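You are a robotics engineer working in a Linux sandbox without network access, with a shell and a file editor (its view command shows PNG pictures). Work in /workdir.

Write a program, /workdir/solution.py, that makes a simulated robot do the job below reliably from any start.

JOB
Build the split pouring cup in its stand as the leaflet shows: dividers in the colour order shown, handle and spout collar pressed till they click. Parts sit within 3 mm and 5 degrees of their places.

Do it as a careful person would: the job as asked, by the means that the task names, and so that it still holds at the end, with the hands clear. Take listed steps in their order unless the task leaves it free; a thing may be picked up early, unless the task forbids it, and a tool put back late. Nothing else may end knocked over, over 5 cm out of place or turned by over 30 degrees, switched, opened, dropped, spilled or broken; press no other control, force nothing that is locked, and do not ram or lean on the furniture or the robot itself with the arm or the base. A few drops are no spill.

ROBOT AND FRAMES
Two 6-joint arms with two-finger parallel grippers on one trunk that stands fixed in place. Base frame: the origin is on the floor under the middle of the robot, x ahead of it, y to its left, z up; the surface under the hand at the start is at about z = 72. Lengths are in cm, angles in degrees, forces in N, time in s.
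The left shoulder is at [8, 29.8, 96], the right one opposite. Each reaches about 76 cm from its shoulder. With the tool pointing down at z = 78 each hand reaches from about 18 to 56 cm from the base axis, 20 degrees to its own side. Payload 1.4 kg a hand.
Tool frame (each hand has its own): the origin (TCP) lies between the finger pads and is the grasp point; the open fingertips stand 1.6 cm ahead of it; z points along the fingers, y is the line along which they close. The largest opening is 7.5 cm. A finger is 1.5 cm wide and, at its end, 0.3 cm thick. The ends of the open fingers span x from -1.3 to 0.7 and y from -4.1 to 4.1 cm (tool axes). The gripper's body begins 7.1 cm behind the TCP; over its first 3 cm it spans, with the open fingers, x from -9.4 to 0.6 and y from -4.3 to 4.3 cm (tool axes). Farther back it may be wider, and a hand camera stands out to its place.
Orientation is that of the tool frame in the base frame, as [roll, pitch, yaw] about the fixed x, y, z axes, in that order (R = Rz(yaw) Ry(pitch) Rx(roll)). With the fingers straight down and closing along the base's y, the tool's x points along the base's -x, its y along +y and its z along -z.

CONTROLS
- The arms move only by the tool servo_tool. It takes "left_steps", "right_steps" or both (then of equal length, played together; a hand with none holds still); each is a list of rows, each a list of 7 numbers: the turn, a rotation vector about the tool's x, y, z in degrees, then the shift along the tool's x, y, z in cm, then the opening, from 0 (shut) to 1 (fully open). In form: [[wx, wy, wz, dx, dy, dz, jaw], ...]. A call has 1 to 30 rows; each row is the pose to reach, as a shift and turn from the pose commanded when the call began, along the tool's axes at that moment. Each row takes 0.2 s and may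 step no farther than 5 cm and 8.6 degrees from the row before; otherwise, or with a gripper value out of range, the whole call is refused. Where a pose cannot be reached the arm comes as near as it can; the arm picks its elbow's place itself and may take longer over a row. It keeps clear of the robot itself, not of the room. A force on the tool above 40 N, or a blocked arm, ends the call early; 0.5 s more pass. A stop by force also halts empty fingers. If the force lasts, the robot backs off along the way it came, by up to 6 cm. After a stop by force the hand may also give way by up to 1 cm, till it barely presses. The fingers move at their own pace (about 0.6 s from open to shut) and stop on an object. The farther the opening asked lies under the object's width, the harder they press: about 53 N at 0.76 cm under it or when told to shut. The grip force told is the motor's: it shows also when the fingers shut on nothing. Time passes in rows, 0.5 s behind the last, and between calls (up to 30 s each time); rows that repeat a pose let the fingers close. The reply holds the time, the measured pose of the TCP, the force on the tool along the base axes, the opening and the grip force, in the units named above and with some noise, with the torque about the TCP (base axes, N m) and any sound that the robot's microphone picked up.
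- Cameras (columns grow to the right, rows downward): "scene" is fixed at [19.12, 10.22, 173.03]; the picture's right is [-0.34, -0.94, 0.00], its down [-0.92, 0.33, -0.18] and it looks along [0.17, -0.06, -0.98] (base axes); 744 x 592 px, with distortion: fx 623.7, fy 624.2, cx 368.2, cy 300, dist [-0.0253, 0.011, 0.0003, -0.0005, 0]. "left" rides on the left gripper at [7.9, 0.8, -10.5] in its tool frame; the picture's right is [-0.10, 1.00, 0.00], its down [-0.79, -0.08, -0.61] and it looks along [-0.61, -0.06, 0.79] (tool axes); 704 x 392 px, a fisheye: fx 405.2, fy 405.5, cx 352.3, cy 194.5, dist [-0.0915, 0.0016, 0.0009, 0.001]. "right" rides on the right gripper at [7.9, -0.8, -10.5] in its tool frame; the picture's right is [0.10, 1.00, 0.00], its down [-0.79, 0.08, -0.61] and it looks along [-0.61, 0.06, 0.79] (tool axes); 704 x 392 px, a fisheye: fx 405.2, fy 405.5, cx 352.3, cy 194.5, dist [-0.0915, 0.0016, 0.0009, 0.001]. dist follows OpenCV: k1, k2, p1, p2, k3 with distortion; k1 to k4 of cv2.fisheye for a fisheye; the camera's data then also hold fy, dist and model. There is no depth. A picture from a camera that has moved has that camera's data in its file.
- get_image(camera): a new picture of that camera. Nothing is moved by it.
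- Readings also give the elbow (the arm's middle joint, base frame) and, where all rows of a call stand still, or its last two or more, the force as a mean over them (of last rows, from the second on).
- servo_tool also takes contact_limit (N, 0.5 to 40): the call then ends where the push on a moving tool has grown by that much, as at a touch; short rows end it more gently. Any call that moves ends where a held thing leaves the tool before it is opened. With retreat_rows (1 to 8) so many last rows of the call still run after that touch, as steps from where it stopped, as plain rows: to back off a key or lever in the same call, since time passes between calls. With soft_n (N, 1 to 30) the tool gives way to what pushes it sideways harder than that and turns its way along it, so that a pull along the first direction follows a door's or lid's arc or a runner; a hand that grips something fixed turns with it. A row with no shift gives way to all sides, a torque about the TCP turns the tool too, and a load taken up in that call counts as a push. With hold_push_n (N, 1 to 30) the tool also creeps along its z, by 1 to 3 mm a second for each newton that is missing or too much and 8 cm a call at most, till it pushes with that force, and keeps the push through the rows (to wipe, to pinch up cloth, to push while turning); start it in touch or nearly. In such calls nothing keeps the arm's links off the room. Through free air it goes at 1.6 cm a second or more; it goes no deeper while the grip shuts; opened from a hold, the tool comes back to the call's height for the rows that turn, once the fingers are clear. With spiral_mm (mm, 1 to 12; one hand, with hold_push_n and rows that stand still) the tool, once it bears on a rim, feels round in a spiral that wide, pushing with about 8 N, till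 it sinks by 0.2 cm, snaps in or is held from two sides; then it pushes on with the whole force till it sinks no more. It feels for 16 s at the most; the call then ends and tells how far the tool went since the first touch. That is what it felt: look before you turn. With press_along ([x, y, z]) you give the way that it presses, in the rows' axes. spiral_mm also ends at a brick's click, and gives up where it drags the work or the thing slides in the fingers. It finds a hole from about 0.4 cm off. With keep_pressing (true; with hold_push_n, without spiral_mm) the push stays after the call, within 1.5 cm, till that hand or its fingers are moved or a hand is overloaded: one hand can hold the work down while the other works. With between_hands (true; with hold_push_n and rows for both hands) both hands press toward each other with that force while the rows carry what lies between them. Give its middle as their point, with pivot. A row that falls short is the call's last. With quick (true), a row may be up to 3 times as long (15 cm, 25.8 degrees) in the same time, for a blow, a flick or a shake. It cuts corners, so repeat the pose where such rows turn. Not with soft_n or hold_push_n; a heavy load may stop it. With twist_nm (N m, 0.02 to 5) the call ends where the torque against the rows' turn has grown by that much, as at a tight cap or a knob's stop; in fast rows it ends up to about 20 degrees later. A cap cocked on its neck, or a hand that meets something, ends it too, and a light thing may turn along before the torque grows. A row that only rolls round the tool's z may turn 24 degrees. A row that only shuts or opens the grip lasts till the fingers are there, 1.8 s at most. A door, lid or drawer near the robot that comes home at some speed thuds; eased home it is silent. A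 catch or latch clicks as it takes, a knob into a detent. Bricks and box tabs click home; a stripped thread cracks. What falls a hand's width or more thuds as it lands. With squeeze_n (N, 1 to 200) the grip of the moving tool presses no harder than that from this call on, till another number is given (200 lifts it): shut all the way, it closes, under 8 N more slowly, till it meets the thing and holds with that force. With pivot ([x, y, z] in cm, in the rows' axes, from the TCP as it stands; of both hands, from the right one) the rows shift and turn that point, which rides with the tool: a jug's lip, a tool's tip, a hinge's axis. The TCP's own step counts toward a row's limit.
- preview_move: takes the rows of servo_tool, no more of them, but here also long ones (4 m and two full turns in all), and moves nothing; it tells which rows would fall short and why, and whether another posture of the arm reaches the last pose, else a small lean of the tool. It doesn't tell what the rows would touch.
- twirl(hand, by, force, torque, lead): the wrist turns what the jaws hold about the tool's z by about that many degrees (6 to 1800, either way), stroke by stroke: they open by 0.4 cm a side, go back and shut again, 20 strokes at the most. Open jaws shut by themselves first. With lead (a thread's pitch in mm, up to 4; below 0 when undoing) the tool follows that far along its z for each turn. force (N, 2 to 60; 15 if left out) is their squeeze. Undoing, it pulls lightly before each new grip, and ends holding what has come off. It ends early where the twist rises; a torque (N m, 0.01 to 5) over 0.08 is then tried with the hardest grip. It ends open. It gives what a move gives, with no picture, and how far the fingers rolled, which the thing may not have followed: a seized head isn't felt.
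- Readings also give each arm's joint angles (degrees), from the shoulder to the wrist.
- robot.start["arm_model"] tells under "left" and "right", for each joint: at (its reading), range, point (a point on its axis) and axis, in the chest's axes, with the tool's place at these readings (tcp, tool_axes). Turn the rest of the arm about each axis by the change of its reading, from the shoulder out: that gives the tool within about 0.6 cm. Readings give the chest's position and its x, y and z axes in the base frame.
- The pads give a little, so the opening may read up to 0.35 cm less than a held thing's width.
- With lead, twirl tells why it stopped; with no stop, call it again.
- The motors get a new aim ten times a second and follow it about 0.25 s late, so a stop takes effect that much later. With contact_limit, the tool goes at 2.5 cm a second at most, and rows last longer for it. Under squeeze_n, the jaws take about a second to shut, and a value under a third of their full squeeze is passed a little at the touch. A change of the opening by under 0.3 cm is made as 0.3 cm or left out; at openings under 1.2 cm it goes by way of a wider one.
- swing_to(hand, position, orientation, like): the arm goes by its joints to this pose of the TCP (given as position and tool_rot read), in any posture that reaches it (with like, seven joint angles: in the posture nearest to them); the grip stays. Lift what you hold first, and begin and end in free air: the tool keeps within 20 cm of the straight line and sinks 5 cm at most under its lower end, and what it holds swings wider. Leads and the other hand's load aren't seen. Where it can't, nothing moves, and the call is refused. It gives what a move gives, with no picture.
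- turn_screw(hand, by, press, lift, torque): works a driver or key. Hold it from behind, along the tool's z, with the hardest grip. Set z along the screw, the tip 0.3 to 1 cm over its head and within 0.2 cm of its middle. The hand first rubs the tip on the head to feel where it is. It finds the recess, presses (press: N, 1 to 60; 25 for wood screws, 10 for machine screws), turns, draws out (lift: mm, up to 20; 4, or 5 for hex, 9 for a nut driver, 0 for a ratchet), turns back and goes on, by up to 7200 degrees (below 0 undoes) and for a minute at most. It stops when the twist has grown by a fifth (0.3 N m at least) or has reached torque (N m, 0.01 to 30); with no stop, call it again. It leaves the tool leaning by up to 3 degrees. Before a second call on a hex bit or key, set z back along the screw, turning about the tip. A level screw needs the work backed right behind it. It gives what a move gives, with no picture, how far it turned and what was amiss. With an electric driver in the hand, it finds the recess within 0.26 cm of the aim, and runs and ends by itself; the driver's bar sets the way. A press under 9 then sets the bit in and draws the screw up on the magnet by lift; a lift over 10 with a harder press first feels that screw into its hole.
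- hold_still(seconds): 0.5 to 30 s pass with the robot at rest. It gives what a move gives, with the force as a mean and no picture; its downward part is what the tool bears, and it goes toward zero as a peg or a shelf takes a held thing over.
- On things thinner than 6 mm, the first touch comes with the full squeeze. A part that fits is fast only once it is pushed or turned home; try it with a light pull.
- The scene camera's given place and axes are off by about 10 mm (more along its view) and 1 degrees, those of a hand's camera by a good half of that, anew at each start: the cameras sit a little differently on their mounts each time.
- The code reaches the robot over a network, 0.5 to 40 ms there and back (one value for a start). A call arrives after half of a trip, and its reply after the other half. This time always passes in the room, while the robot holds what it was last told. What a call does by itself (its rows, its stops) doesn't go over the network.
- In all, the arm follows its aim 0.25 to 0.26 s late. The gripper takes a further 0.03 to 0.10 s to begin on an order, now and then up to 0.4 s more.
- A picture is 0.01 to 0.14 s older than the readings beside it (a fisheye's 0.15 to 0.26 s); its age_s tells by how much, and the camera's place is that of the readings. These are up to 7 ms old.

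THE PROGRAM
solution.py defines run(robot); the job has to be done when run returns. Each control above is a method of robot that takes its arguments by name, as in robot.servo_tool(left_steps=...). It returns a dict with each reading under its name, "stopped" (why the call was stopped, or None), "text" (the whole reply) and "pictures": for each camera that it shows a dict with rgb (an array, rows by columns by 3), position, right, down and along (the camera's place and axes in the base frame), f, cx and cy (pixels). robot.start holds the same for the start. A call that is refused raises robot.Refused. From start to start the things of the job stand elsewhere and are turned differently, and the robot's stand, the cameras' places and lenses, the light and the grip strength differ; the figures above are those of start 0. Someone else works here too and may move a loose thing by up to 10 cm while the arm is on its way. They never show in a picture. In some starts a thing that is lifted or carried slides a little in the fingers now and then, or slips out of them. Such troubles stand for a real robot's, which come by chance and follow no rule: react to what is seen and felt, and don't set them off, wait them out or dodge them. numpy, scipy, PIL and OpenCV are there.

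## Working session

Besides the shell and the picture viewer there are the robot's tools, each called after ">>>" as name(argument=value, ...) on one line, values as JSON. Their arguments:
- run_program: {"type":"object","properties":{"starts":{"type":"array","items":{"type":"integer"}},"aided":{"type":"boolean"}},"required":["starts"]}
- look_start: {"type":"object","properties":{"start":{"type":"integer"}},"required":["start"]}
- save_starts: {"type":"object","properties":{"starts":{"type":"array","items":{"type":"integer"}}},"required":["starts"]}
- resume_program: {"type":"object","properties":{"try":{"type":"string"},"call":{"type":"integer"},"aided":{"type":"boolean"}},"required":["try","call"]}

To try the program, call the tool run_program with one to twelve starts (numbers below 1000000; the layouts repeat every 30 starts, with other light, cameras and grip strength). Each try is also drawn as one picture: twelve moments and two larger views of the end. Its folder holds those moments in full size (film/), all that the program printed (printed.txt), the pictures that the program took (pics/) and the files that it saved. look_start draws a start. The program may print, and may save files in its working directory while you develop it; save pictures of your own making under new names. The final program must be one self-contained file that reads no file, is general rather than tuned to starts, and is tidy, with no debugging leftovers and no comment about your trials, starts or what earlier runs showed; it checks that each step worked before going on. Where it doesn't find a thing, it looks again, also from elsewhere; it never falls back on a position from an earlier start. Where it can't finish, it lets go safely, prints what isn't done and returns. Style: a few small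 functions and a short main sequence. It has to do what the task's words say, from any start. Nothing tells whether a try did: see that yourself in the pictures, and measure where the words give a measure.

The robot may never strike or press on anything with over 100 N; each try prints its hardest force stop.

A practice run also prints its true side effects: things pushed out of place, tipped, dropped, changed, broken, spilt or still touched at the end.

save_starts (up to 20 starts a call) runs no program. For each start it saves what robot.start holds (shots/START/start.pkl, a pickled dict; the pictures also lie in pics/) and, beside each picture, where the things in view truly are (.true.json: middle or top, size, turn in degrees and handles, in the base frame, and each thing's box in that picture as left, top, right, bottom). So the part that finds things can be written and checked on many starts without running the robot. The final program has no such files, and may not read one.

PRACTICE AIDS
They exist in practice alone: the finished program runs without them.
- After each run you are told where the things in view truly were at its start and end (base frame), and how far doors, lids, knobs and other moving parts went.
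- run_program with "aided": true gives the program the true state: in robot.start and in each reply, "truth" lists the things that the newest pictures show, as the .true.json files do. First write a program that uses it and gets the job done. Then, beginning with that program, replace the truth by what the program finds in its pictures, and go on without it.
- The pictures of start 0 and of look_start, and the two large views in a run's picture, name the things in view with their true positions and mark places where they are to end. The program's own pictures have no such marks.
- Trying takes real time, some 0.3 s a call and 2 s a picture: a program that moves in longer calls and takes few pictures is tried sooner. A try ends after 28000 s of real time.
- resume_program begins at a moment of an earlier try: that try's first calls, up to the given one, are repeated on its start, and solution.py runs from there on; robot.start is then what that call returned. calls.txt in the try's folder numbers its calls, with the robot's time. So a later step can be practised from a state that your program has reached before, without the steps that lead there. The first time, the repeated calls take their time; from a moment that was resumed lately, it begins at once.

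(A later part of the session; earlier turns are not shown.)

>>> run_program(starts=[188,189,191,197,202,203,208,190,192,186])

```text
start 188: the program ran to its end; ended at 2567 s after 527 calls; force stops 0; side effects: none; picture: runs/059_start188/film.png
truly, at the start (base frame, cm): split cup body middle [63.0, 8.5, 76.2], turned -44.0 degrees; blue divider middle [45.7, 5.6, 77.5], turned -159.0 degrees; yellow divider middle [39.0, 3.0, 77.5], turned -159.0 degrees; purple divider middle [35.6, 1.7, 77.5], turned -159.0 degrees; teal divider middle [49.0, 6.9, 77.5], turned -159.0 degrees; red divider middle [42.3, 4.3, 77.5], turned -159.0 degrees; cup handle middle [31.2, 0.0, 78.1], turned -159.0 degrees; spout collar middle [55.2, 21.2, 73.4], turned -140.0 degrees; divider holder middle [39.9, 3.4, 76.1], turned -159.0 degrees; cup stand middle [49.1, -8.1, 74.1], turned -135.0 degrees; yellow painting t-shirt middle [18.6, -40.6, 72.2], its own corners (two of the hem, then the upper outer ends) [[23.3, -68.7, 72.2], [46.8, -45.2, 72.2], [28.4, -14.6, 72.3], [-7.3, -50.3, 72.3]], the middle of its top edge [4.3, -26.2, 72.2], 100% lying open; split cup leaflet middle [71.9, -15.0, 85.3], turned -141.0 degrees
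truly, at the end (base frame, cm): split cup body middle [67.9, 3.5, 75.3], turned -21.0 degrees; blue divider middle [45.7, 5.6, 77.5], turned -159.0 degrees; yellow divider middle [39.0, 3.0, 77.5], turned -159.0 degrees; purple divider middle [35.6, 1.7, 77.5], turned -159.0 degrees; teal divider middle [49.0, 6.9, 77.5], turned -159.0 degrees; red divider middle [42.3, 4.3, 77.5], turned -159.0 degrees; cup handle middle [31.2, 0.0, 78.1], turned -159.0 degrees; spout collar middle [55.2, 21.2, 73.4], turned -140.0 degrees; yellow painting t-shirt middle [18.6, -40.6, 72.2], its own corners (two of the hem, then the upper outer ends) [[23.3, -68.7, 72.2], [46.8, -45.2, 72.2], [28.4, -14.6, 72.3], [-7.3, -50.3, 72.3]], the middle of its top edge [4.3, -26.2, 72.2], 100% lying open; divider holder middle [39.9, 3.4, 76.1], turned -159.0 degrees; cup stand middle [49.1, -8.1, 74.1], turned -135.0 degrees
TROUBLE the body has slipped out
TROUBLE the body is not to be found
TROUBLE the body is not to be found
TROUBLE the body is not to be found
TROUBLE the body is not to be found
TROUBLE the body is not to be found
TROUBLE the body is not to be found
TROUBLE the body is not to be found
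TROUBLE the body is not to be found
TROUBLE the body is not to be found
TROUBLE the body is not to be found
TROUBLE the body is not to be found
TROUBLE the body is not to be found
Not fitted: body, handle, collar, teal, blue, red, yellow, purple (the body could not be brought to its place).
total 3310 s, 527 calls

start 189: the program ran to its end; ended at 1218 s after 588 calls; force stops 0; side effects: none; picture: runs/059_start189/film.png
truly, at the start (base frame, cm): split cup body middle [72.9, 5.4, 76.2], turned -130.0 degrees; blue divider middle [49.4, 10.2, 77.5], turned -124.0 degrees; yellow divider middle [45.4, 4.2, 77.5], turned -124.0 degrees; purple divider middle [43.3, 1.3, 77.5], turned -124.0 degrees; teal divider middle [51.5, 13.1, 77.5], turned -124.0 degrees; red divider middle [47.4, 7.2, 77.5], turned -124.0 degrees; cup handle middle [40.7, -2.7, 78.1], turned -124.0 degrees; spout collar middle [66.1, 18.9, 73.4], turned 103.0 degrees; divider holder middle [45.9, 5.1, 76.1], turned -124.0 degrees; cup stand middle [56.2, -8.1, 74.1], turned -135.0 degrees; yellow painting t-shirt middle [25.7, -40.6, 72.2], its own corners (two of the hem, then the upper outer ends) [[30.3, -68.7, 72.2], [53.9, -45.2, 72.2], [35.5, -14.6, 72.3], [-0.2, -50.3, 72.3]], the middle of its top edge [11.4, -26.2, 72.2], 100% lying open
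truly, at the end (base frame, cm): split cup body middle [55.8, -7.6, 77.4], turned -135.0 degrees; blue divider middle [59.0, -5.4, 78.5], turned -135.0 degrees; yellow divider middle [57.6, -6.8, 78.5], turned -135.0 degrees; purple divider middle [56.3, -8.1, 78.5], turned -135.0 degrees; teal divider middle [54.9, -9.4, 78.5], turned -135.0 degrees; red divider middle [53.6, -10.8, 78.5], turned -135.0 degrees; cup handle middle [52.4, -4.3, 77.8], turned -135.0 degrees; spout collar middle [57.3, -9.2, 82.3], turned -135.0 degrees; yellow painting t-shirt middle [25.7, -40.6, 72.2], its own corners (two of the hem, then the upper outer ends) [[30.3, -68.7, 72.2], [53.9, -45.2, 72.2], [35.5, -14.6, 72.3], [-0.2, -50.3, 72.3]], the middle of its top edge [11.4, -26.2, 72.2], 100% lying open; divider holder middle [45.7, 4.8, 76.1], turned -125.0 degrees; cup stand middle [56.2, -8.1, 74.1], turned -135.0 degrees
total 1814 s, 588 calls

start 191: the program ran to its end; ended at 709 s after 325 calls; force stops 0; side effects: none; picture: runs/059_start191/film.png
truly, at the start (base frame, cm): split cup body middle [74.2, 0.7, 76.2], turned -61.0 degrees; blue divider middle [46.9, 2.6, 77.5], turned -126.0 degrees; yellow divider middle [42.7, -3.2, 77.5], turned -126.0 degrees; purple divider middle [40.6, -6.1, 77.5], turned -126.0 degrees; teal divider middle [49.1, 5.5, 77.5], turned -126.0 degrees; red divider middle [44.8, -0.3, 77.5], turned -126.0 degrees; cup handle middle [37.9, -10.0, 78.1], turned -126.0 degrees; spout collar middle [75.9, 19.7, 73.4], turned 82.0 degrees; divider holder middle [43.3, -2.4, 76.1], turned -126.0 degrees; yellow painting t-shirt middle [32.8, -40.6, 72.2], its own corners (two of the hem, then the upper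 outer ends) [[37.4, -68.7, 72.2], [60.9, -45.2, 72.2], [42.5, -14.6, 72.3], [6.8, -50.3, 72.3]], the middle of its top edge [18.5, -26.2, 72.2], 100% lying open; cup stand middle [63.3, -8.1, 74.1], turned -135.0 degrees
truly, at the end (base frame, cm): split cup body middle [62.8, -7.7, 77.4], turned -135.0 degrees; blue divider middle [66.0, -5.4, 78.5], turned -135.0 degrees; yellow divider middle [64.7, -6.8, 78.5], turned -135.0 degrees; purple divider middle [70.1, 2.3, 72.7], turned -126.0 degrees; teal divider middle [48.9, 5.5, 77.5], turned -126.0 degrees; red divider middle [44.7, -0.3, 77.5], turned -126.0 degrees; cup handle middle [37.8, -10.0, 78.1], turned -126.0 degrees; spout collar middle [75.9, 19.7, 73.4], turned 82.0 degrees; yellow painting t-shirt middle [32.8, -40.6, 72.2], its own corners (two of the hem, then the upper outer ends) [[37.4, -68.7, 72.2], [60.9, -45.2, 72.2], [42.5, -14.6, 72.3], [6.8, -50.3, 72.3]], the middle of its top edge [18.5, -26.2, 72.2], 100% lying open; divider holder middle [43.2, -2.4, 76.1], turned -126.0 degrees
TROUBLE the left arm does not get to its place
TROUBLE the left arm does not get to its place
TROUBLE the left arm does not get to its place
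TROUBLE the left arm cannot reach
TROUBLE the left arm cannot reach
TROUBLE the left arm cannot reach
TROUBLE the left arm cannot reach
TROUBLE the left arm cannot reach
TROUBLE the left arm cannot reach
TROUBLE the left arm cannot reach
TROUBLE the left arm cannot reach
TROUBLE the left arm cannot reach
TROUBLE the left arm cannot reach
TROUBLE the left arm cannot reach
TROUBLE the left arm cannot reach
Not fitted: handle, collar, teal, red, purple (the purple could not be brought to its place).
total 1279 s, 325 calls

start 197: the program ran to its end; ended at 1149 s after 553 calls; force stops 1, the hardest at 40 N; side effects: none; picture: runs/059_start197/film.png
truly, at the start (base frame, cm): split cup body middle [77.9, 18.4, 76.2], turned -138.0 degrees; blue divider middle [46.7, 14.6, 77.5], turned -141.0 degrees; yellow divider middle [41.1, 10.0, 77.5], turned -141.0 degrees; purple divider middle [38.3, 7.7, 77.5], turned -141.0 degrees; teal divider middle [49.5, 16.8, 77.5], turned -141.0 degrees; red divider middle [43.9, 12.3, 77.5], turned -141.0 degrees; cup handle middle [34.7, 4.7, 78.1], turned -141.0 degrees; spout collar middle [63.7, 23.9, 73.4], turned -47.0 degrees; divider holder middle [41.9, 10.6, 76.1], turned -141.0 degrees; yellow painting t-shirt middle [29.2, -30.0, 72.2], its own corners (two of the hem, then the upper outer ends) [[33.9, -58.1, 72.2], [57.4, -34.6, 72.2], [39.0, -4.0, 72.3], [3.3, -39.7, 72.3]], the middle of its top edge [14.9, -15.6, 72.2], 100% lying open; cup stand middle [59.8, 2.5, 74.1], turned -135.0 degrees
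truly, at the end (base frame, cm): split cup body middle [59.3, 3.0, 77.4], turned -135.0 degrees; blue divider middle [62.4, 5.3, 78.5], turned -135.0 degrees; yellow divider middle [61.1, 3.9, 78.5], turned -135.0 degrees; purple divider middle [59.8, 2.6, 78.5], turned -135.0 degrees; teal divider middle [58.4, 1.2, 78.5], turned -135.0 degrees; red divider middle [57.0, -0.2, 78.5], turned -135.0 degrees; cup handle middle [55.9, 6.3, 77.8], turned -135.0 degrees; spout collar middle [60.8, 1.4, 82.3], turned -135.0 degrees; yellow painting t-shirt middle [29.2, -30.0, 72.2], its own corners (two of the hem, then the upper outer ends) [[33.9, -58.1, 72.2], [57.4, -34.6, 72.2], [39.0, -4.0, 72.3], [3.3, -39.7, 72.3]], the middle of its top edge [14.9, -15.6, 72.2], 100% lying open; divider holder middle [41.9, 10.6, 76.1], turned -141.0 degrees
total 1769 s, 553 calls

start 202: the program ran to its end; ended at 274 s after 46 calls; force stops 0; side effects: none; picture: runs/059_start202/film.png
truly, at the start (base frame, cm): split cup body middle [68.9, 5.5, 76.2], turned 20.0 degrees; blue divider middle [44.9, 7.4, 77.5], turned -124.0 degrees; yellow divider middle [40.8, 1.4, 77.5], turned -124.0 degrees; purple divider middle [38.8, -1.6, 77.5], turned -124.0 degrees; teal divider middle [46.9, 10.3, 77.5], turned -124.0 degrees; red divider middle [42.8, 4.4, 77.5], turned -124.0 degrees; cup handle middle [36.1, -5.5, 78.1], turned -124.0 degrees; spout collar middle [57.5, 15.1, 73.4], turned 121.0 degrees; divider holder middle [41.3, 2.2, 76.1], turned -124.0 degrees; cup stand middle [56.2, -8.1, 74.1], turned -135.0 degrees; yellow painting t-shirt middle [25.7, -40.6, 72.2], its own corners (two of the hem, then the upper outer ends)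 [[30.3, -68.7, 72.2], [53.9, -45.2, 72.2], [35.5, -14.6, 72.3], [-0.2, -50.3, 72.3]], the middle of its top edge [11.4, -26.2, 72.2], 100% lying open
truly, at the end (base frame, cm): split cup body middle [68.9, 5.5, 76.2], turned 20.0 degrees; blue divider middle [44.9, 7.4, 77.5], turned -124.0 degrees; yellow divider middle [40.8, 1.4, 77.5], turned -124.0 degrees; purple divider middle [38.8, -1.6, 77.5], turned -124.0 degrees; teal divider middle [46.9, 10.3, 77.5], turned -124.0 degrees; red divider middle [42.8, 4.4, 77.5], turned -124.0 degrees; cup handle middle [36.1, -5.5, 78.1], turned -124.0 degrees; spout collar middle [57.5, 15.1, 73.4], turned 121.0 degrees; yellow painting t-shirt middle [25.7, -40.6, 72.2], its own corners (two of the hem, then the upper outer ends) [[30.3, -68.7, 72.2], [53.9, -45.2, 72.2], [35.5, -14.6, 72.3], [-0.2, -50.3, 72.3]], the middle of its top edge [11.4, -26.2, 72.2], 100% lying open; cup stand middle [56.2, -8.1, 74.1], turned -135.0 degrees; divider holder middle [41.3, 2.2, 76.1], turned -124.0 degrees
Not fitted: body, handle, collar, teal, blue, red, yellow, purple (the body is not to be found).
total 846 s, 46 calls

start 203: the program ran to its end; ended at 1210 s after 557 calls; force stops 0; side effects: none; picture: runs/059_start203/film.png
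truly, at the start (base frame, cm): split cup body middle [79.6, 25.3, 76.2], turned -40.0 degrees; blue divider middle [40.9, 18.0, 77.5], turned -126.0 degrees; yellow divider middle [36.7, 12.1, 77.5], turned -126.0 degrees; purple divider middle [34.6, 9.2, 77.5], turned -126.0 degrees; teal divider middle [43.1, 20.9, 77.5], turned -126.0 degrees; red divider middle [38.8, 15.0, 77.5], turned -126.0 degrees; cup handle middle [31.9, 5.4, 78.1], turned -126.0 degrees; spout collar middle [60.2, 29.6, 73.4], turned 122.0 degrees; divider holder middle [37.3, 12.9, 76.1], turned -126.0 degrees; yellow painting t-shirt middle [25.7, -26.4, 72.2], its own corners (two of the hem, then the upper outer ends) [[30.4, -54.6, 72.2], [53.9, -31.0, 72.2], [35.5, -0.4, 72.3], [-0.2, -36.2, 72.3]], the middle of its top edge [11.4, -12.1, 72.2], 100% lying open; cup stand middle [56.2, 6.0, 74.1], turned -135.0 degrees
truly, at the end (base frame, cm): split cup body middle [55.9, 6.5, 77.4], turned -135.0 degrees; blue divider middle [59.1, 8.8, 78.5], turned -135.0 degrees; yellow divider middle [57.7, 7.4, 78.5], turned -135.0 degrees; purple divider middle [56.4, 6.1, 78.5], turned -135.0 degrees; teal divider middle [55.0, 4.7, 78.5], turned -135.0 degrees; red divider middle [53.7, 3.4, 78.5], turned -135.0 degrees; cup handle middle [52.5, 9.8, 77.8], turned -135.0 degrees; spout collar middle [57.4, 5.0, 82.3], turned -135.0 degrees; yellow painting t-shirt middle [25.7, -26.4, 72.2], its own corners (two of the hem, then the upper outer ends) [[30.4, -54.6, 72.2], [53.9, -31.0, 72.2], [35.5, -0.4, 72.3], [-0.2, -36.2, 72.3]], the middle of its top edge [11.4, -12.1, 72.2], 100% lying open; divider holder middle [37.1, 12.8, 76.1], turned -126.0 degrees
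TROUBLE the fingers did not get the body
total 1887 s, 557 calls

start 208: the program ran to its end; ended at 240 s after 61 calls; force stops 0; side effects: none; picture: runs/059_start208/film.png
truly, at the start (base frame, cm): split cup body middle [68.5, 2.3, 76.2], turned 40.0 degrees; blue divider middle [49.9, 3.6, 77.5], turned -128.0 degrees; yellow divider middle [45.5, -2.0, 77.5], turned -128.0 degrees; purple divider middle [43.3, -4.8, 77.5], turned -128.0 degrees; teal divider middle [52.2, 6.5, 77.5], turned -128.0 degrees; red divider middle [47.7, 0.8, 77.5], turned -128.0 degrees; cup handle middle [40.4, -8.6, 78.1], turned -128.0 degrees; spout collar middle [64.5, 16.6, 73.4], turned 5.0 degrees; divider holder middle [46.1, -1.2, 76.1], turned -128.0 degrees; cup stand middle [56.2, -8.1, 74.1], turned -135.0 degrees; yellow painting t-shirt middle [25.7, -40.6, 72.2], its own corners (two of the hem, then the upper outer ends) [[30.3, -68.7, 72.2], [53.9, -45.2, 72.2], [35.5, -14.6, 72.3], [-0.2, -50.3, 72.3]], the middle of its top edge [11.4, -26.2, 72.2], 100% lying open; split cup leaflet middle [70.3, -20.1, 85.3], turned -135.0 degrees
truly, at the end (base frame, cm): split cup body middle [68.5, 2.3, 76.2], turned 40.0 degrees; blue divider middle [49.9, 3.6, 77.5], turned -128.0 degrees; yellow divider middle [45.5, -2.0, 77.5], turned -128.0 degrees; purple divider middle [43.3, -4.8, 77.5], turned -128.0 degrees; teal divider middle [52.2, 6.5, 77.5], turned -128.0 degrees; red divider middle [47.7, 0.8, 77.5], turned -128.0 degrees; cup handle middle [40.4, -8.6, 78.1], turned -128.0 degrees; spout collar middle [64.5, 16.6, 73.4], turned 5.0 degrees; yellow painting t-shirt middle [25.7, -40.6, 72.2], its own corners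 (two of the hem, then the upper outer ends) [[30.3, -68.7, 72.2], [53.9, -45.2, 72.2], [35.5, -14.6, 72.3], [-0.2, -50.3, 72.3]], the middle of its top edge [11.4, -26.2, 72.2], 100% lying open; split cup leaflet middle [70.3, -20.1, 85.3], turned -135.0 degrees
TROUBLE no grasp brings the body to its place
TROUBLE no grasp brings the body to its place
TROUBLE no grasp brings the body to its place
TROUBLE no grasp brings the body to its place
TROUBLE no grasp brings the body to its place
TROUBLE no grasp brings the body to its place
TROUBLE no grasp brings the body to its place
TROUBLE no grasp brings the body to its place
TROUBLE no grasp brings the body to its place
TROUBLE no grasp brings the body to its place
TROUBLE no grasp brings the body to its place
TROUBLE no grasp brings the body to its place
TROUBLE no grasp brings the body to its place
TROUBLE no grasp brings the body to its place
Not fitted: body, handle, collar, teal, blue, red, yellow, purple (the body could not be brought to its place).
total 656 s, 61 calls

start 190: the program ran to its end; ended at 1263 s after 577 calls; force stops 0; side effects: none; picture: runs/059_start190/film.png
truly, at the start (base frame, cm): split cup body middle [63.8, 32.1, 76.2], turned 30.0 degrees; blue divider middle [47.0, 7.2, 77.5], turned -90.0 degrees; yellow divider middle [47.1, 0.0, 77.5], turned -90.0 degrees; purple divider middle [47.1, -3.6, 77.5], turned -90.0 degrees; teal divider middle [47.0, 10.8, 77.5], turned -90.0 degrees; red divider middle [47.0, 3.6, 77.5], turned -90.0 degrees; cup handle middle [47.2, -8.3, 78.1], turned -90.0 degrees; spout collar middle [48.0, 39.3, 73.4], turned 92.0 degrees; divider holder middle [47.1, 1.0, 76.1], turned -90.0 degrees; yellow painting t-shirt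 middle [66.9, -35.5, 72.2], its own corners (two of the hem, then the upper outer ends) [[90.0, -52.2, 72.2], [90.0, -18.9, 72.2], [55.4, -10.3, 72.3], [55.4, -60.7, 72.3]], the middle of its top edge [46.6, -35.5, 72.2], 100% lying open; folded yellow t-shirt middle [59.3, -74.7, 75.1], turned -89.0 degrees; folded yellow t-shirt middle [60.4, -75.4, 73.0], turned -91.0 degrees
truly, at the end (base frame, cm): split cup body middle [64.9, 9.0, 77.4], turned -90.0 degrees; blue divider middle [65.5, 12.8, 78.5], turned -90.0 degrees; yellow divider middle [65.5, 10.9, 78.5], turned -90.0 degrees; purple divider middle [65.5, 9.0, 78.5], turned -90.0 degrees; teal divider middle [65.6, 7.1, 78.5], turned -90.0 degrees; red divider middle [65.5, 5.1, 78.5], turned -90.0 degrees; cup handle middle [60.2, 9.0, 77.8], turned -91.0 degrees; spout collar middle [67.1, 9.0, 82.3], turned -90.0 degrees
total 2037 s, 577 calls

start 192: the program ran to its end; ended at 1152 s after 513 calls; force stops 0; side effects: none; picture: runs/059_start192/film.png
truly, at the start (base frame, cm): split cup body middle [68.2, 41.1, 76.2], turned 40.0 degrees; blue divider middle [46.7, 17.1, 77.5], turned -84.0 degrees; yellow divider middle [47.4, 10.0, 77.5], turned -84.0 degrees; purple divider middle [47.8, 6.4, 77.5], turned -84.0 degrees; teal divider middle [46.3, 20.7, 77.5], turned -84.0 degrees; red divider middle [47.1, 13.6, 77.5], turned -84.0 degrees; cup handle middle [48.3, 1.7, 78.1], turned -84.0 degrees; spout collar middle [48.6, 34.6, 73.4], turned -103.0 degrees; divider holder middle [47.3, 11.0, 76.1], turned -84.0 degrees; cup stand middle [65.5, 19.0, 74.1], turned -90.0 degrees
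truly, at the end (base frame, cm): split cup body middle [64.9, 19.0, 77.4], turned -90.0 degrees; blue divider middle [65.6, 22.9, 78.5], turned -90.0 degrees; yellow divider middle [65.6, 20.9, 78.5], turned -90.0 degrees; purple divider middle [65.6, 19.0, 78.5], turned -90.0 degrees; teal divider middle [65.6, 17.2, 78.5], turned -90.0 degrees; red divider middle [65.6, 15.3, 78.5], turned -90.0 degrees; cup handle middle [60.2, 19.1, 77.8], turned -91.0 degrees; spout collar middle [67.1, 19.0, 82.3], turned -90.0 degrees; divider holder middle [47.4, 10.8, 76.1], turned -84.0 degrees
total 1814 s, 513 calls

start 186: the program ran to its end; ended at 1177 s after 559 calls; force stops 0; side effects: none; picture: runs/059_start186/film.png
truly, at the start (base frame, cm): split cup body middle [74.5, 16.2, 76.2], turned -129.0 degrees; blue divider middle [52.8, 11.0, 77.5], turned -133.0 degrees; yellow divider middle [47.8, 5.8, 77.5], turned -133.0 degrees; purple divider middle [45.3, 3.2, 77.5], turned -133.0 degrees; teal divider middle [55.2, 13.6, 77.5], turned -133.0 degrees; red divider middle [50.3, 8.4, 77.5], turned -133.0 degrees; cup handle middle [42.2, -0.3, 78.1], turned -133.0 degrees; spout collar middle [62.8, 23.4, 73.4], turned 71.0 degrees; divider holder middle [48.5, 6.5, 76.1], turned -133.0 degrees; yellow painting t-shirt middle [29.2, -30.0, 72.2], its own corners (two of the hem, then the upper outer ends) [[33.9, -58.1, 72.2], [57.4, -34.6, 72.2], [39.0, -4.0, 72.3], [3.3, -39.7, 72.3]], the middle of its top edge [14.9, -15.6, 72.2], 100% lying open; cup stand middle [59.8, 2.5, 74.1], turned -135.0 degrees; split cup leaflet middle [74.6, -10.5, 85.3], turned -136.0 degrees
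truly, at the end (base frame, cm): split cup body middle [59.3, 2.9, 77.4], turned -135.0 degrees; blue divider middle [62.5, 5.2, 78.5], turned -135.0 degrees; yellow divider middle [61.1, 3.8, 78.5], turned -135.0 degrees; purple divider middle [59.8, 2.5, 78.5], turned -135.0 degrees; teal divider middle [58.5, 1.1, 78.5], turned -135.0 degrees; red divider middle [57.1, -0.2, 78.5], turned -135.0 degrees; cup handle middle [56.0, 6.3, 77.8], turned -135.0 degrees; spout collar middle [60.9, 1.4, 82.3], turned -135.0 degrees; yellow painting t-shirt middle [29.2, -30.0, 72.2], its own corners (two of the hem, then the upper outer ends) [[33.9, -58.1, 72.2], [57.4, -34.6, 72.2], [39.0, -4.0, 72.3], [3.3, -39.7, 72.3]], the middle of its top edge [14.9, -15.6, 72.2], 100% lying open; divider holder middle [48.4, 6.7, 76.1], turned -133.0 degrees
total 1843 s, 559 calls
```

```bash
cd /workdir; cut -c1-220 runs/059_start188/log.txt | sed -n 1,75p | grep -v "^body [0-9]* [0-9]* \[" | head -70
```

```text
holder 0 8 [375] (1, 184)
holder 1 8 [375, 312] (2, 184)
found holder [  39.55    2.79   72.21   -0.     -0.   -158.14]
holder 0 0.47 [0.98 0.94 0.9  0.91 0.89] 1.7832170937872434
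leaflet 0 8 [230, 117, 65] (1, 288)
leaflet 1 8 [230, 117, 65, -52, -119, 259] (1, 210)
leaflet 2 8 [230, 117, 65, -52, -119, 259, -5, -32, -2] (1, 210)
leaflet 3 8 [230, 117, 65, -52, -119, 259, -5, -32, -2, -75, 22, 97] (1, 210)
leaflet 4 8 [230, 117, 65, -52, -119, 259, -5, -32, -2, -75, 22, 97, 9] (2, 210)
found leaflet [  66.22   -8.21   71.27   -0.     -0.   -140.63]
collar 0 8 [616] (1, 524)
collar 1 8 [616] (2, 524)
found collar [  53.75   22.21   71.83   -0.     -0.   -139.43]
found body [ 63.18   8.88  71.96   0.     0.   -43.34]
stand 0 8 [537, 489, 35] (1, 432)
stand 1 8 [537, 489, 35] (2, 432)
found stand [  48.96   -8.22   72.64   -0.     -0.   -134.64]
leaflet 0 0.55 [0. 0. 0. 0. 0.] 0.0
leaflet 1 0.66 [0.48 0.54 0.55 0.52 0.83] 0.407230868935585
leaflet 2 0.23 [0.48 0.54 0.55 0.52 0.83] 0.407230868935585
leaflet 3 0.73 [0.76 0.74 0.81 0.83 1.11] 0.7847679555416107
leaflet 4 0.71 [1.12 0.74 0.81 0.83 1.11] 1.1175706442445517
== checkpoint body call 17 492 s
   f000 <19> l body 323 0.81 [-0.28  0.31 -0.14 -0.09 -0.33  0.2 ]
plan body left [ -3.34   0.     8.41   0.   148.     0.  ] [ 57.5   7.5  72.    0.    0.  -75. ]
   f001 <22> l body 182 0.62 [ 0.06 -0.01  0.06 -0.01 -0.54  0.25]
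   f002 <37> l body 177 0.70 [ 0.24 -0.03 -0.01  0.13 -0.39 -0.64]
   f003 <39> l body 179 0.71 [-0.03 -0.02 -0.01 -0.12 -0.03 -0.06]
   f004 <48> l body 307 0.82 [ 0.07  0.01 -0.1  -0.05 -0.41 -0.01]
plan body left [  -5.87   -0.34    7.91 -109.16  109.16   31.3 ] False
   f005 <52> l body 185 0.56 [-0.36  0.37  0.13  0.55  0.12  0.33]
   f006 <60> l body 232 0.71 [-0.01  0.1  -0.32  1.87  0.07 -0.06]
== checkpoint body_picked call 60 606 s
   <62> stopped in row 13 (left hand): the held thing left the tool; the commanded pose is now the measured one
TROUBLE the body has slipped out
== checkpoint trouble call 62 613 s
   f007 <98> r body 50 0.13 [ 1.37  1.88 -0.28  0.63 -0.64  2.99]
   f008 <100> r body 29 0.10 [-0.05 -1.74 -0.28 -0.86  0.58 -0.94]
TROUBLE the body is not to be found
== checkpoint trouble call 132 1073 s
   f009 <135> r body 65 0.18 [-0.88 -0.62  0.12 -0.75  0.39  1.68]
   f010 <139> r body 94 0.29 [ 0.08 -0.69  0.1   1.75  1.42 -2.21]
```

```bash
cd /workdir; cut -c1-220 runs/059_start202/log.txt | tail -32; echo; cut -c1-220 runs/059_start208/log.txt | head -50
```

```text
holder 0 8 [396, 252] (1, 207)
holder 1 8 [396, 252, 172, 318] (1, 207)
holder 2 8 [396, 252, 172, 318] (2, 207)
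found holder [  40.41    1.99   71.72   -0.     -0.   -124.88]
holder 0 0.51 [0.92 0.77 0.92 0.   0.  ] 0.0
holder 1 0.53 [1.74 1.76 1.9  0.99 0.96] 1.9472711680725627
leaflet 0 8 [-294] None
leaflet 1 8 [-294, 256, -39] (1, 143)
leaflet 2 8 [-294, 256, -39, -23] (2, 143)
found leaflet [ 68.19 -14.83  72.17   0.     0.    50.08]
collar 0 8 [457] (1, 363)
collar 1 8 [457] (2, 363)
found collar [ 58.45  15.33  71.79   0.     0.   120.7 ]
body 0 8 [-188, -307] None
body 1 8 [-188, -307, -274, -107] None
body 2 8 [-188, -307, -274, -107, -362, -73] None
body 3 8 [-188, -307, -274, -107, -362, -73] None
body 4 8 [-188, -307, -274, -107, -362, -73] None
body 5 8 [-188, -307, -274, -107, -362, -73] None
body 6 8 [-188, -307, -274, -107, -362, -73, -261, -299, -218] None
body 7 8 [-188, -307, -274, -107, -362, -73, -261, -299, -218, -175, -268, -350] None
body 8 9 [-261, -384, -407, -107, -472, -108, -369, -390, -311, -294, -414, -416, -285, -200] None
body 9 10 [-297, -384, -428, -131, -505, -124, -369, -390, -311, -294, -414, -449, -361, -200, -449] None
body 10 11 [-362, -456, -548, -131, -621, -160, -434, -452, -373, -375, -454, -566, -361, -200, -496, -272, -326] None
body 11 12 [-426, -504, -677, -131, -718, -204, -514, -535, -410, -462, -522, -640, -382, -200, -496, -310, -398, -483] None
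body 12 13 [-495, -581, -824, -131, -780, -245, -579, -647, -504, -571, -625, -728, -415, -176, -568, -329, -428, -517, -559, -462] None
body 13 14 [-604, -685, -960, -131, -852, -245, -636, -699, -553, -722, -745, -809, -452, -176, -657, -329, -428, -556, -559, -462] None
body 14 15 [-684, -771, -1080, -131, -935, -267, -732, -812, -647, -850, -893, -863, -473, -176, -696, -352, -470, -558, -625, -528, -343] None
body 15 16 [-788, -858, -1235, -131, -1032, -267, -732, -830, -647, -957, -987, -975, -484, -176, -807, -352, -470, -570, -625, -528, -343, -379] None
body 16 17 [-844, -909, -1296, -131, -1116, -287, -732, -830, -647, -1011, -987, -1034, -534, -244, -863, -389, -492, -595, -705, -536, -396, -389, -643, -454] None
Not fitted: body, handle, collar, teal, blue, red, yellow, purple (the body is not to be found).
total 846 s, 46 calls

holder 0 8 [318, -135] (1, 242)
holder 1 8 [318, -135, -37, -60] (2, 242)
found holder [  45.62   -1.82   71.88   -0.     -0.   -127.77]
holder 0 0.46 [0.99 0.93 0.   0.   0.  ] 0.0
holder 1 0.49 [1.21 1.92 0.97 0.63 0.98] 1.599549114704132
leaflet 0 8 [-314, -196] None
leaflet 1 8 [-314, -196, 188, -125] (1, 231)
leaflet 2 8 [-314, -196, 188, -125, -104] (2, 231)
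found leaflet [  64.2   -12.78   72.13   -0.     -0.   -133.63]
collar 0 8 [322] (1, 304)
collar 1 8 [322, 188] (2, 304)
found collar [64.3  15.07 72.17  0.    0.    6.25]
body 0 8 [321] (1, 63)
body 1 8 [321] (2, 63)
found body [67.69  3.55 71.9   0.    0.   40.31]
stand 0 8 [-173] None
stand 1 8 [-173, 362] (1, 212)
stand 2 8 [-173, 362, 103] (2, 212)
found stand [  55.78   -8.32   72.42   -0.     -0.   -135.1 ]
leaflet 0 0.3 [0. 0. 0. 0. 0.] 0.0
leaflet 1 0.67 [0.75 0.3  0.31 0.34 0.32] 0.6120688814526147
leaflet 2 0.0 [0.75 0.3  0.31 0.34 0.32] 0.6120688814526147
leaflet 3 0.57 [0.94 0.3  0.31 0.34 0.32] 0.6120688814526147
leaflet 4 0.58 [1.77 1.18 1.22 1.25 1.25] 2.3990131865298245
== checkpoint body call 18 434 s
   f000 <21> l body 243 0.66 [ 0.27 -0.86  0.22 -0.41  0.8  -0.35]
TROUBLE no grasp brings the body to its place
== checkpoint trouble call 21 465 s
   f001 <23> l body 251 0.70 [-0.48 -0.01  0.22 -0.52  0.76 -0.39]
TROUBLE no grasp brings the body to its place
== checkpoint trouble call 23 479 s
   f002 <25> l body 267 0.68 [-0.    0.17  0.23 -0.46  0.52  0.21]
TROUBLE no grasp brings the body to its place
== checkpoint trouble call 25 490 s
   f003 <28> r body 254 0.65 [-0.03  0.44 -0.31 -0.14 -0.53  0.15]
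TROUBLE no grasp brings the body to its place
== checkpoint trouble call 28 503 s
   f004 <31> l body 211 0.73 [ 0.25 -0.31  0.23 -0.35  0.31  0.01]
TROUBLE no grasp brings the body to its place
== checkpoint trouble call 31 518 s
   f005 <33> l body 273 0.72 [-0.24 -0.05 -0.05 -0.34  0.19 -0.52]
TROUBLE no grasp brings the body to its place
== checkpoint trouble call 33 532 s
   f006 <37> r body 231 0.66 [-0.34  0.42 -0.2   0.65 -0.24  0.09]
TROUBLE no grasp brings the body to its place
== checkpoint trouble call 37 555 s
   f007 <39> r body 291 0.73 [ 0.23 -0.37  0.11  0.11 -0.34  0.08]
TROUBLE no grasp brings the body to its place
== checkpoint trouble call 39 564 s
   f008 <42> l body 202 0.67 [-0.09 -0.05  0.07  0.05  0.44 -0.26]
```

```bash
cd /workdir; cut -c1-220 runs/059_start191/log.txt | grep -n -A60 "checkpoint purple call" | head -90
```

```text
111:== checkpoint purple call 260 1089 s
112-   f046 <263> l holder 180 0.69 [ 0.44 -0.06 -0.05  0.18 -0.13 -1.24]
113-plan purple left [ -0.    -0.59   9.58 -94.83  94.83  48.32] False
114-   f047 <267> l holder 73 0.72 [-0.2   0.09 -0.07  0.15  0.07  0.99]
115-   f048 <267> l purple 32 0.39 [-0.14  0.01  0.01  0.24  1.39 -0.1 ]
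116-   f049 <275> l purple 36 0.55 [ 0.02  0.13  0.02  0.42 -0.03 -0.33]
117-== checkpoint purple_picked call 275 1117 s
118-   f050 <281> l purple 33 0.51 [ 0.04  0.15 -0.05  0.36 -0.13 -0.09]
119-   f051 <283> r body 192 0.67 [ 0.1  -0.18 -0.05 -0.23  0.1   0.66]
120-   f052 <283> r purple 65 0.53 [-0.09 -1.17 -0.29 -1.38 -0.16 -0.27]
121-   f053 <285> r body 171 0.57 [ 0.16  0.16  0.1  -0.43 -0.19 -0.67]
122-   f054 <285> r purple 52 0.52 [-0.22 -1.12 -0.3  -1.26  0.03  0.01]
123-  seen [-0.09 -0.96  8.33 -1.3  -0.14  0.17]
124-TROUBLE the left arm does not get to its place
125-== checkpoint trouble call 293 1179 s
126-   f055 <297> r stand 102 0.36 [-0.06 -0.15 -0.02 -0.09 -0.09 -0.22]
127-== checkpoint purple_picked call 297 1197 s
128-   f056 <300> l purple 39 0.58 [ 0.05  0.06 -0.02 -0.17 -0.22 -0.2 ]
129-   f057 <303> r body 191 0.69 [-0.11 -0.91 -0.4  -0.18  0.02  0.64]
130-   f058 <303> r purple 63 0.49 [-0.01 -0.65 -0.31 -0.04 -0.01 -0.4 ]
131-   f059 <305> r body 183 0.63 [ 0.02  0.06  0.01 -0.09  0.01  0.03]
132-   f060 <305> r purple 66 0.51 [-0.09 -0.66 -0.42 -0.47 -0.42 -0.36]
133-  seen [-0.06 -0.49  8.65 -0.42 -0.26 -0.09]
134-TROUBLE the left arm does not get to its place
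135-== checkpoint trouble call 312 1238 s
136-   f061 <315> r stand 97 0.35 [ 0.13 -0.35  0.24 -0.09 -0.81  0.09]
137-== checkpoint purple_picked call 315 1246 s
138-TROUBLE the left arm cannot reach
139-== checkpoint trouble call 315 1246 s
140-== checkpoint purple_picked call 315 1246 s
141-TROUBLE the left arm cannot reach
142-== checkpoint trouble call 315 1246 s
143-== checkpoint purple_picked call 315 1246 s
144-TROUBLE the left arm cannot reach
145-== checkpoint trouble call 315 1246 s
146-== checkpoint purple_picked call 315 1246 s
147-TROUBLE the left arm cannot reach
148-== checkpoint trouble call 315 1246 s
149-== checkpoint purple_picked call 315 1246 s
150-TROUBLE the left arm cannot reach
151-== checkpoint trouble call 315 1246 s
152-== checkpoint purple_picked call 315 1246 s
153-TROUBLE the left arm cannot reach
154-== checkpoint trouble call 315 1246 s
155-== checkpoint purple_picked call 315 1246 s
156-TROUBLE the left arm cannot reach
157-== checkpoint trouble call 315 1246 s
158-== checkpoint purple_picked call 315 1246 s
159-TROUBLE the left arm cannot reach
160-== checkpoint trouble call 315 1246 s
161-== checkpoint purple_picked call 315 1246 s
162-TROUBLE the left arm cannot reach
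163-== checkpoint trouble call 315 1246 s
164-== checkpoint purple_picked call 315 1246 s
165-TROUBLE the left arm cannot reach
166-== checkpoint trouble call 315 1246 s
167-== checkpoint purple_picked call 315 1246 s
168-TROUBLE the left arm cannot reach
169-== checkpoint trouble call 315 1246 s
170-== checkpoint purple_picked call 315 1246 s
171-TROUBLE the left arm cannot reach
```

```bash
cd /workdir; cat dev/t_mv.py; awk '$1>=276 && $1<=325' runs/059_start191/trace.txt | cut -c1-170; OMP_NUM_THREADS=1 python dev/t_mv.py 059_start191 285 315 | cut -c1-200
```

```text
import pickle,sys,numpy as np
np.set_printoptions(precision=2,suppress=True,linewidth=220,sign=' ',floatmode='fixed')
M=pickle.load(open('/workdir/runs/%s/moves.pkl'%sys.argv[1],'rb')); a,b=int(sys.argv[2]),int(sys.argv[3]); first=True
for m in M:
    if a<=m['call']+1<=b:
        if first: print('goal',m['goal'],'sag',m['sag']); first=False
        print(m['call']+1,m['side'][0],m['n'],'want',(m['goal']-m['before'])[1:4],'cmd-goal',(m['cmd']-m['goal'])[1:4],'dcmd',(m['cmd']-m['cmd0'])[1:4],'went',(m['after']-m['before'])[1:4],'cmd-after',(m['cmd']-m['after'])[1:4],'err',(m['after']-m['goal'])[1:4])
276 r 12 t 586.8 [ 60.36 -16.21 104.66] [125.4  -5.3 132.5] w 1.01 jaw 1.00 g 0.1 F [3.8, -0.4, -0.5] 
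277 r 25 t 592.4 [ 36.14 -30.8  107.71] [-176.9   32.3 -177.8] w 1.01 jaw 1.00 g 0.0 F [1.0, 0.5, 0.9] 
278 l 11 t 595.2 [ 46.44 -13.54  96.36] [-175.6   60.5  150.5] w 0.16 jaw 0.00 g 53.1 F [-2.7, 2.7, 0.1] 
279 l 22 t 600.1 [62.27 -8.55 97.41] [-178.2   59.6  138.6] w 0.16 jaw 0.00 g 52.8 F [-8.6, 5.4, -1.4] 
280 l 8 t 602.2 [62.35 -8.61 94.37] [-178.3   59.3  138.2] w 0.16 jaw 0.00 g 52.8 F [6.7, -4.9, 0.5] 
282 r 22 t 608.0 [ 53.7  -15.21  83.5 ] [160.3  17.7 150.7] w 1.01 jaw 1.00 g 0.0 F [-3.2, -1.2, 0.5] 
284 r 23 t 614.4 [ 54.36 -13.03  86.35] [164.1 -30.2 104.4] w 1.01 jaw 1.00 g 0.1 F [-1.1, 1.3, 0.1] 
286 l 6 t 616.8 [63.13 -9.47 95.41] [-179.2   61.7  137.2] w 0.16 jaw 0.00 g 52.5 F [-4.1, 3.2, -0.4] 
287 l 6 t 618.6 [62.87 -9.15 94.35] [-178.5   60.3  137.9] w 0.16 jaw 0.00 g 52.6 F [3.3, -3.0, -0.9] 
288 l 6 t 620.3 [62.59 -9.11 94.5 ] [-178.5   60.1  137.9] w 0.16 jaw 0.00 g 53.8 F [7.1, -4.5, 1.3] 
289 l 6 t 622.1 [62.83 -9.3  95.52] [-178.8   61.7  137.4] w 0.16 jaw 0.00 g 53.3 F [-4.3, 3.0, -0.4] 
290 l 6 t 623.9 [62.76 -9.07 94.82] [-178.4   60.6  137.9] w 0.16 jaw 0.00 g 53.5 F [0.2, -0.2, 0.4] 
291 l 6 t 625.6 [62.79 -9.24 94.9 ] [-178.5   60.9  137.7] w 0.16 jaw 0.00 g 52.5 F [-4.8, 4.7, -0.6] 
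292 l 6 t 627.3 [62.69 -9.15 93.79] [-178.1   59.9  138. ] w 0.16 jaw 0.00 g 53.2 F [3.1, -3.0, -0.1] 
293 l 6 t 629.0 [62.95 -9.25 96.08] [-179.    61.9  137.4] w 0.16 jaw 0.00 g 53.0 F [4.9, -2.2, 0.9] 
294 l 7 t 630.9 [62.92 -9.05 97.57] [-178.8   61.4  137.7] w 0.16 jaw 0.00 g 53.3 F [-8.0, 5.0, -2.3] 
295 r 30 t 637.8 [ 57.11 -20.38  81.08] [ 170.7   46.3 -147.4] w 1.01 jaw 1.00 g 0.1 F [1.5, 0.6, -0.3] 
296 r 18 t 642.0 [ 60.22 -22.72  82.59] [-141.4   40.9  -89.9] w 1.01 jaw 1.00 g 0.1 F [1.8, 0.6, -0.1] 
298 l 6 t 644.2 [62.54 -8.93 95.96] [-177.9   59.1  138.2] w 0.16 jaw 0.00 g 52.7 F [7.0, -4.4, 0.7] 
299 l 6 t 645.9 [62.73 -9.1  95.11] [-178.5   60.6  137.7] w 0.16 jaw 0.00 g 53.4 F [8.1, -5.5, 0.9] 
301 r 30 t 653.2 [ 53.8  -16.82  85.77] [142.3  -1.  138. ] w 1.01 jaw 1.00 g 0.0 F [0.7, -0.3, -1.5] 
302 r 10 t 655.7 [ 53.82 -16.35  86.56] [145.5  -9.6 127.6] w 1.01 jaw 1.00 g 0.1 F [2.1, -0.6, -1.2] 
304 r 8 t 658.9 [ 52.15 -13.92  85.56] [143.8  -1.5 122.3] w 1.01 jaw 1.00 g 0.1 F [2.5, -0.9, -1.2] 
306 l 6 t 661.2 [63.08 -9.53 96.02] [-179.3   62.5  137.2] w 0.16 jaw 0.00 g 53.0 F [-6.4, 3.4, -0.7] 
307 l 6 t 663.0 [63.09 -9.5  95.53] [-179.    61.5  137.4] w 0.16 jaw 0.00 g 53.0 F [2.4, -2.0, 0.7] 
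308 l 6 t 664.8 [62.89 -9.39 94.61] [-178.6   60.5  137.7] w 0.16 jaw 0.00 g 53.0 F [6.2, -3.5, 0.5] 
309 l 6 t 666.5 [63.11 -9.4  96.49] [-179.4   62.5  137.1] w 0.16 jaw 0.00 g 52.7 F [-8.1, 5.2, -1.9] 
310 l 7 t 668.4 [62.89 -9.51 94.67] [-178.8   60.8  137.5] w 0.16 jaw 0.00 g 53.4 F [2.9, -0.5, 1.1] 
311 l 6 t 670.1 [63.08 -9.36 95.95] [-179.1   61.8  137.4] w 0.16 jaw 0.00 g 53.1 F [-3.5, 1.5, -0.9] 
312 l 6 t 671.9 [62.81 -9.39 93.48] [-178.5   59.9  137.8] w 0.16 jaw 0.00 g 52.7 F [0.1, 1.2, -0.4] 
313 l 7 t 673.8 [62.81 -9.31 95.74] [-178.5   60.2  137.9] w 0.16 jaw 0.00 g 53.3 F [-8.1, 5.0, -1.6] 
314 r 13 t 677.3 [ 54.22 -16.22  87.89] [166.  -19.2 118.3] w 1.01 jaw 1.00 g 0.0 F [-4.9, -0.4, -0.8] 
316 l 19 t 682.8 [ 64.94  -6.23 109.68] [150.8  76.5 107.8] w 0.16 jaw 0.00 g 53.0 F [4.8, -3.2, 1.6] 
317 l 16 t 686.5 [67.77  0.97 88.68] [177.7  61.  133.8] w 0.16 jaw 0.00 g 52.5 F [-4.2, 0.1, 0.9] 
319 l 9 t 689.1 [67.78  0.94 85.25] [179.   60.  135.1] w 0.16 jaw 0.00 g 52.7 F [-3.5, 0.4, 0.2] 
320 l 10 t 691.6 [67.98  0.91 83.9 ] [178.6  60.5 134.8] w 0.16 jaw 0.00 g 52.8 F [-2.1, 0.2, 2.1] 
321 l 6 t 693.6 [68.17  0.77 84.55] [178.1  61.  134.3] w 0.16 jaw 0.00 g 53.0 F [4.8, -2.3, -0.5] 
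322 l 3 t 694.9 [68.14  0.76 84.51] [178.2  60.9 134.3] w 1.36 jaw 1.40 g 0.1 F [0.1, 1.0, 1.0] 
323 l 9 t 697.2 [65.9   3.12 86.61] [178.3  60.7 134.4] w 1.36 jaw 1.40 g 0.1 F [5.8, -2.8, -0.4] 
324 l 27 t 703.2 [ 37.39  29.11 108.57] [-178.1   36.7 -177.5] w 1.36 jaw 1.40 g 0.1 F [2.2, -0.2, 2.2] 
325 r 27 t 709.1 [ 36.31 -30.7  107.66] [-176.9   32.6 -178.1] w 1.01 jaw 1.00 g 0.0 F [2.2, 0.9, 1.9] 
goal [-32.57  61.95  37.48  20.44  -9.86  -4.73] sag [ 0.00  0.00  0.00  0.00  0.00  0.00]
286 l 1 want [ 1.48 -2.52 -0.28] cmd-goal [ 1.14 -0.86 -0.13] dcmd [ 3.92 -4.75  0.70] went [ 2.62 -5.63  0.57] cmd-after [-0.01  2.25 -0.98] err [ 1.14 -3.11  0.85]
287 l 1 want [-1.14  3.11 -0.85] cmd-goal [-0.59  0.28 -0.28] dcmd [-1.72  1.14 -0.16] went [-0.37  2.08 -0.28] cmd-after [-1.36  1.31 -0.85] err [ 0.77 -1.03  0.57]
288 l 1 want [-0.77  1.03 -0.57] cmd-goal [-0.87  0.63 -0.28] dcmd [-0.28  0.35  0.00] went [-1.02  1.48 -0.27] cmd-after [-0.62  0.18 -0.58] err [-0.25  0.45  0.30]
289 l 1 want [ 0.25 -0.45 -0.30] cmd-goal [ 0.51 -0.38 -0.29] dcmd [ 1.38 -1.01 -0.01] went [-0.43 -0.30 -0.86] cmd-after [ 1.19 -0.53  0.27] err [-0.68  0.14 -0.56]
290 l 1 want [ 0.68 -0.14  0.56] cmd-goal [ 0.72 -0.24  0.36] dcmd [ 0.22  0.14  0.65] went [ 0.45 -0.11  0.77] cmd-after [ 0.95 -0.28  0.16] err [-0.22  0.04  0.20]
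291 l 1 want [ 0.22 -0.04 -0.20] cmd-goal [ 0.66 -0.11 -0.17] dcmd [-0.07  0.13 -0.53] went [ 0.20 -0.35 -0.16] cmd-after [ 0.68  0.20 -0.21] err [-0.02 -0.31  0.04]
292 l 1 want [ 0.02  0.31 -0.04] cmd-goal [ 0.23  0.45 -0.05] dcmd [-0.42  0.56  0.12] went [ 0.51  0.81 -0.29] cmd-after [-0.26 -0.04  0.20] err [ 0.49  0.50 -0.25]
293 l 1 want [-0.49 -0.50  0.25] cmd-goal [-0.86 -0.65  0.27] dcmd [-1.09 -1.11  0.32] went [-0.85 -2.09  0.89] cmd-after [-0.50  0.94 -0.37] err [-0.36 -1.59  0.64]
294 l 2 want [ 2.02 -8.53  6.51] cmd-goal [ 0.84 -0.60  0.60] dcmd [  3.37 -10.08   7.48] went [ 1.76 -7.23  5.98] cmd-after [ 1.10 -1.91  1.13] err [-0.26  1.30 -0.53]
295 r 43 want [ -8.23  27.85 -53.67] cmd-goal [-0.86  0.63 -0.79] dcmd [ -9.96  29.27 -55.27] went [ -8.22  27.91 -54.12] cmd-after [-0.87  0.57 -0.33] err [ 0.01  0.06 -0.45]
298 l 1 want [ 0.24 -1.26  1.86] cmd-goal [ 0.82 -0.26  0.33] dcmd [-0.04  0.40  1.06] went [ 0.85  0.33  1.18] cmd-after [ 0.21 -1.84  1.02] err [ 0.61  1.58 -0.69]
299 l 1 want [-2.90  9.06 -7.66] cmd-goal [-0.68  0.29 -0.36] dcmd [-3.80 11.19 -9.04] went [-2.37  7.67 -6.82] cmd-after [-1.22  1.69 -1.20] err [ 0.53 -1.39  0.84]
301 r 35 want [ -1.40 -12.32  35.31] cmd-goal [-0.84 -0.77  0.90] dcmd [ -1.37 -13.66  36.54] went [ -1.43 -12.82  36.13] cmd-after [-0.80 -0.26  0.08] err [-0.04 -0.50  0.81]
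304 r 3 want [ -7.47  14.82 -15.33] cmd-goal [-0.84  0.66 -0.68] dcmd [ -7.50  15.74 -16.10] went [ -7.39  14.98 -15.51] cmd-after [-0.92  0.50 -0.51] err [ 0.08  0.17 -0.18]
306 l 1 want [ 1.26 -1.97  0.23] cmd-goal [ 0.52 -0.27  0.10] dcmd [ 3.00 -3.92  1.52] went [ 0.14 -0.89 -1.21] cmd-after [ 1.65 -1.35  1.53] err [-1.13  1.08 -1.44]
307 l 1 want [ 1.13 -1.08  1.44] cmd-goal [ 0.93 -0.78  0.62] dcmd [ 0.41 -0.51  0.52] went [ 1.50 -2.55  2.07] cmd-after [ 0.56  0.69 -0.02] err [ 0.37 -1.47  0.63]
308 l 1 want [-0.37  1.47 -0.63] cmd-goal [-0.66  0.56 -0.31] dcmd [-1.59  1.34 -0.93] went [-0.09  1.53 -0.42] cmd-after [-0.93  0.49 -0.53] err [ 0.28  0.06  0.21]
309 l 1 want [-0.28 -0.06 -0.21] cmd-goal [-0.95 -0.15 -0.21] dcmd [-0.29 -0.70  0.10] went [-1.35 -0.17 -0.52] cmd-after [ 0.12 -0.04  0.09] err [-1.07 -0.10 -0.30]
310 l 2 want [ 1.07  0.10  0.30] cmd-goal [ 0.86  0.24  0.19] dcmd [ 1.81  0.39  0.40] went [ 1.21  0.52 -0.01] cmd-after [ 0.72 -0.18  0.51] err [ 0.14  0.42 -0.32]
311 l 1 want [-0.14 -0.42  0.32] cmd-goal [-0.67 -0.54  0.27] dcmd [-1.53 -0.78  0.08] went [-0.59 -1.04  0.61] cmd-after [-0.23  0.08 -0.02] err [-0.45 -0.61  0.29]
312 l 1 want [ 0.45  0.61 -0.29] cmd-goal [ 0.86  0.69 -0.34] dcmd [ 1.54  1.23 -0.61] went [ 0.85  2.57 -1.49] cmd-after [ 0.46 -1.26  0.86] err [ 0.40  1.95 -1.20]
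313 l 2 want [ 1.19 -6.89  5.70] cmd-goal [ 0.82 -0.60  0.59] dcmd [ 1.55 -6.23  5.43] went [ 0.73 -6.37  5.33] cmd-after [ 1.28 -1.12  0.96] err [-0.46  0.52 -0.37]
314 r 8 want [ 23.45 -50.82  55.24] cmd-goal [ 0.82 -0.54  0.67] dcmd [ 25.18 -51.86  56.41] went [ 23.28 -50.58  55.31] cmd-after [ 0.98 -0.78  0.59] err [-0.16  0.25  0.08]
```

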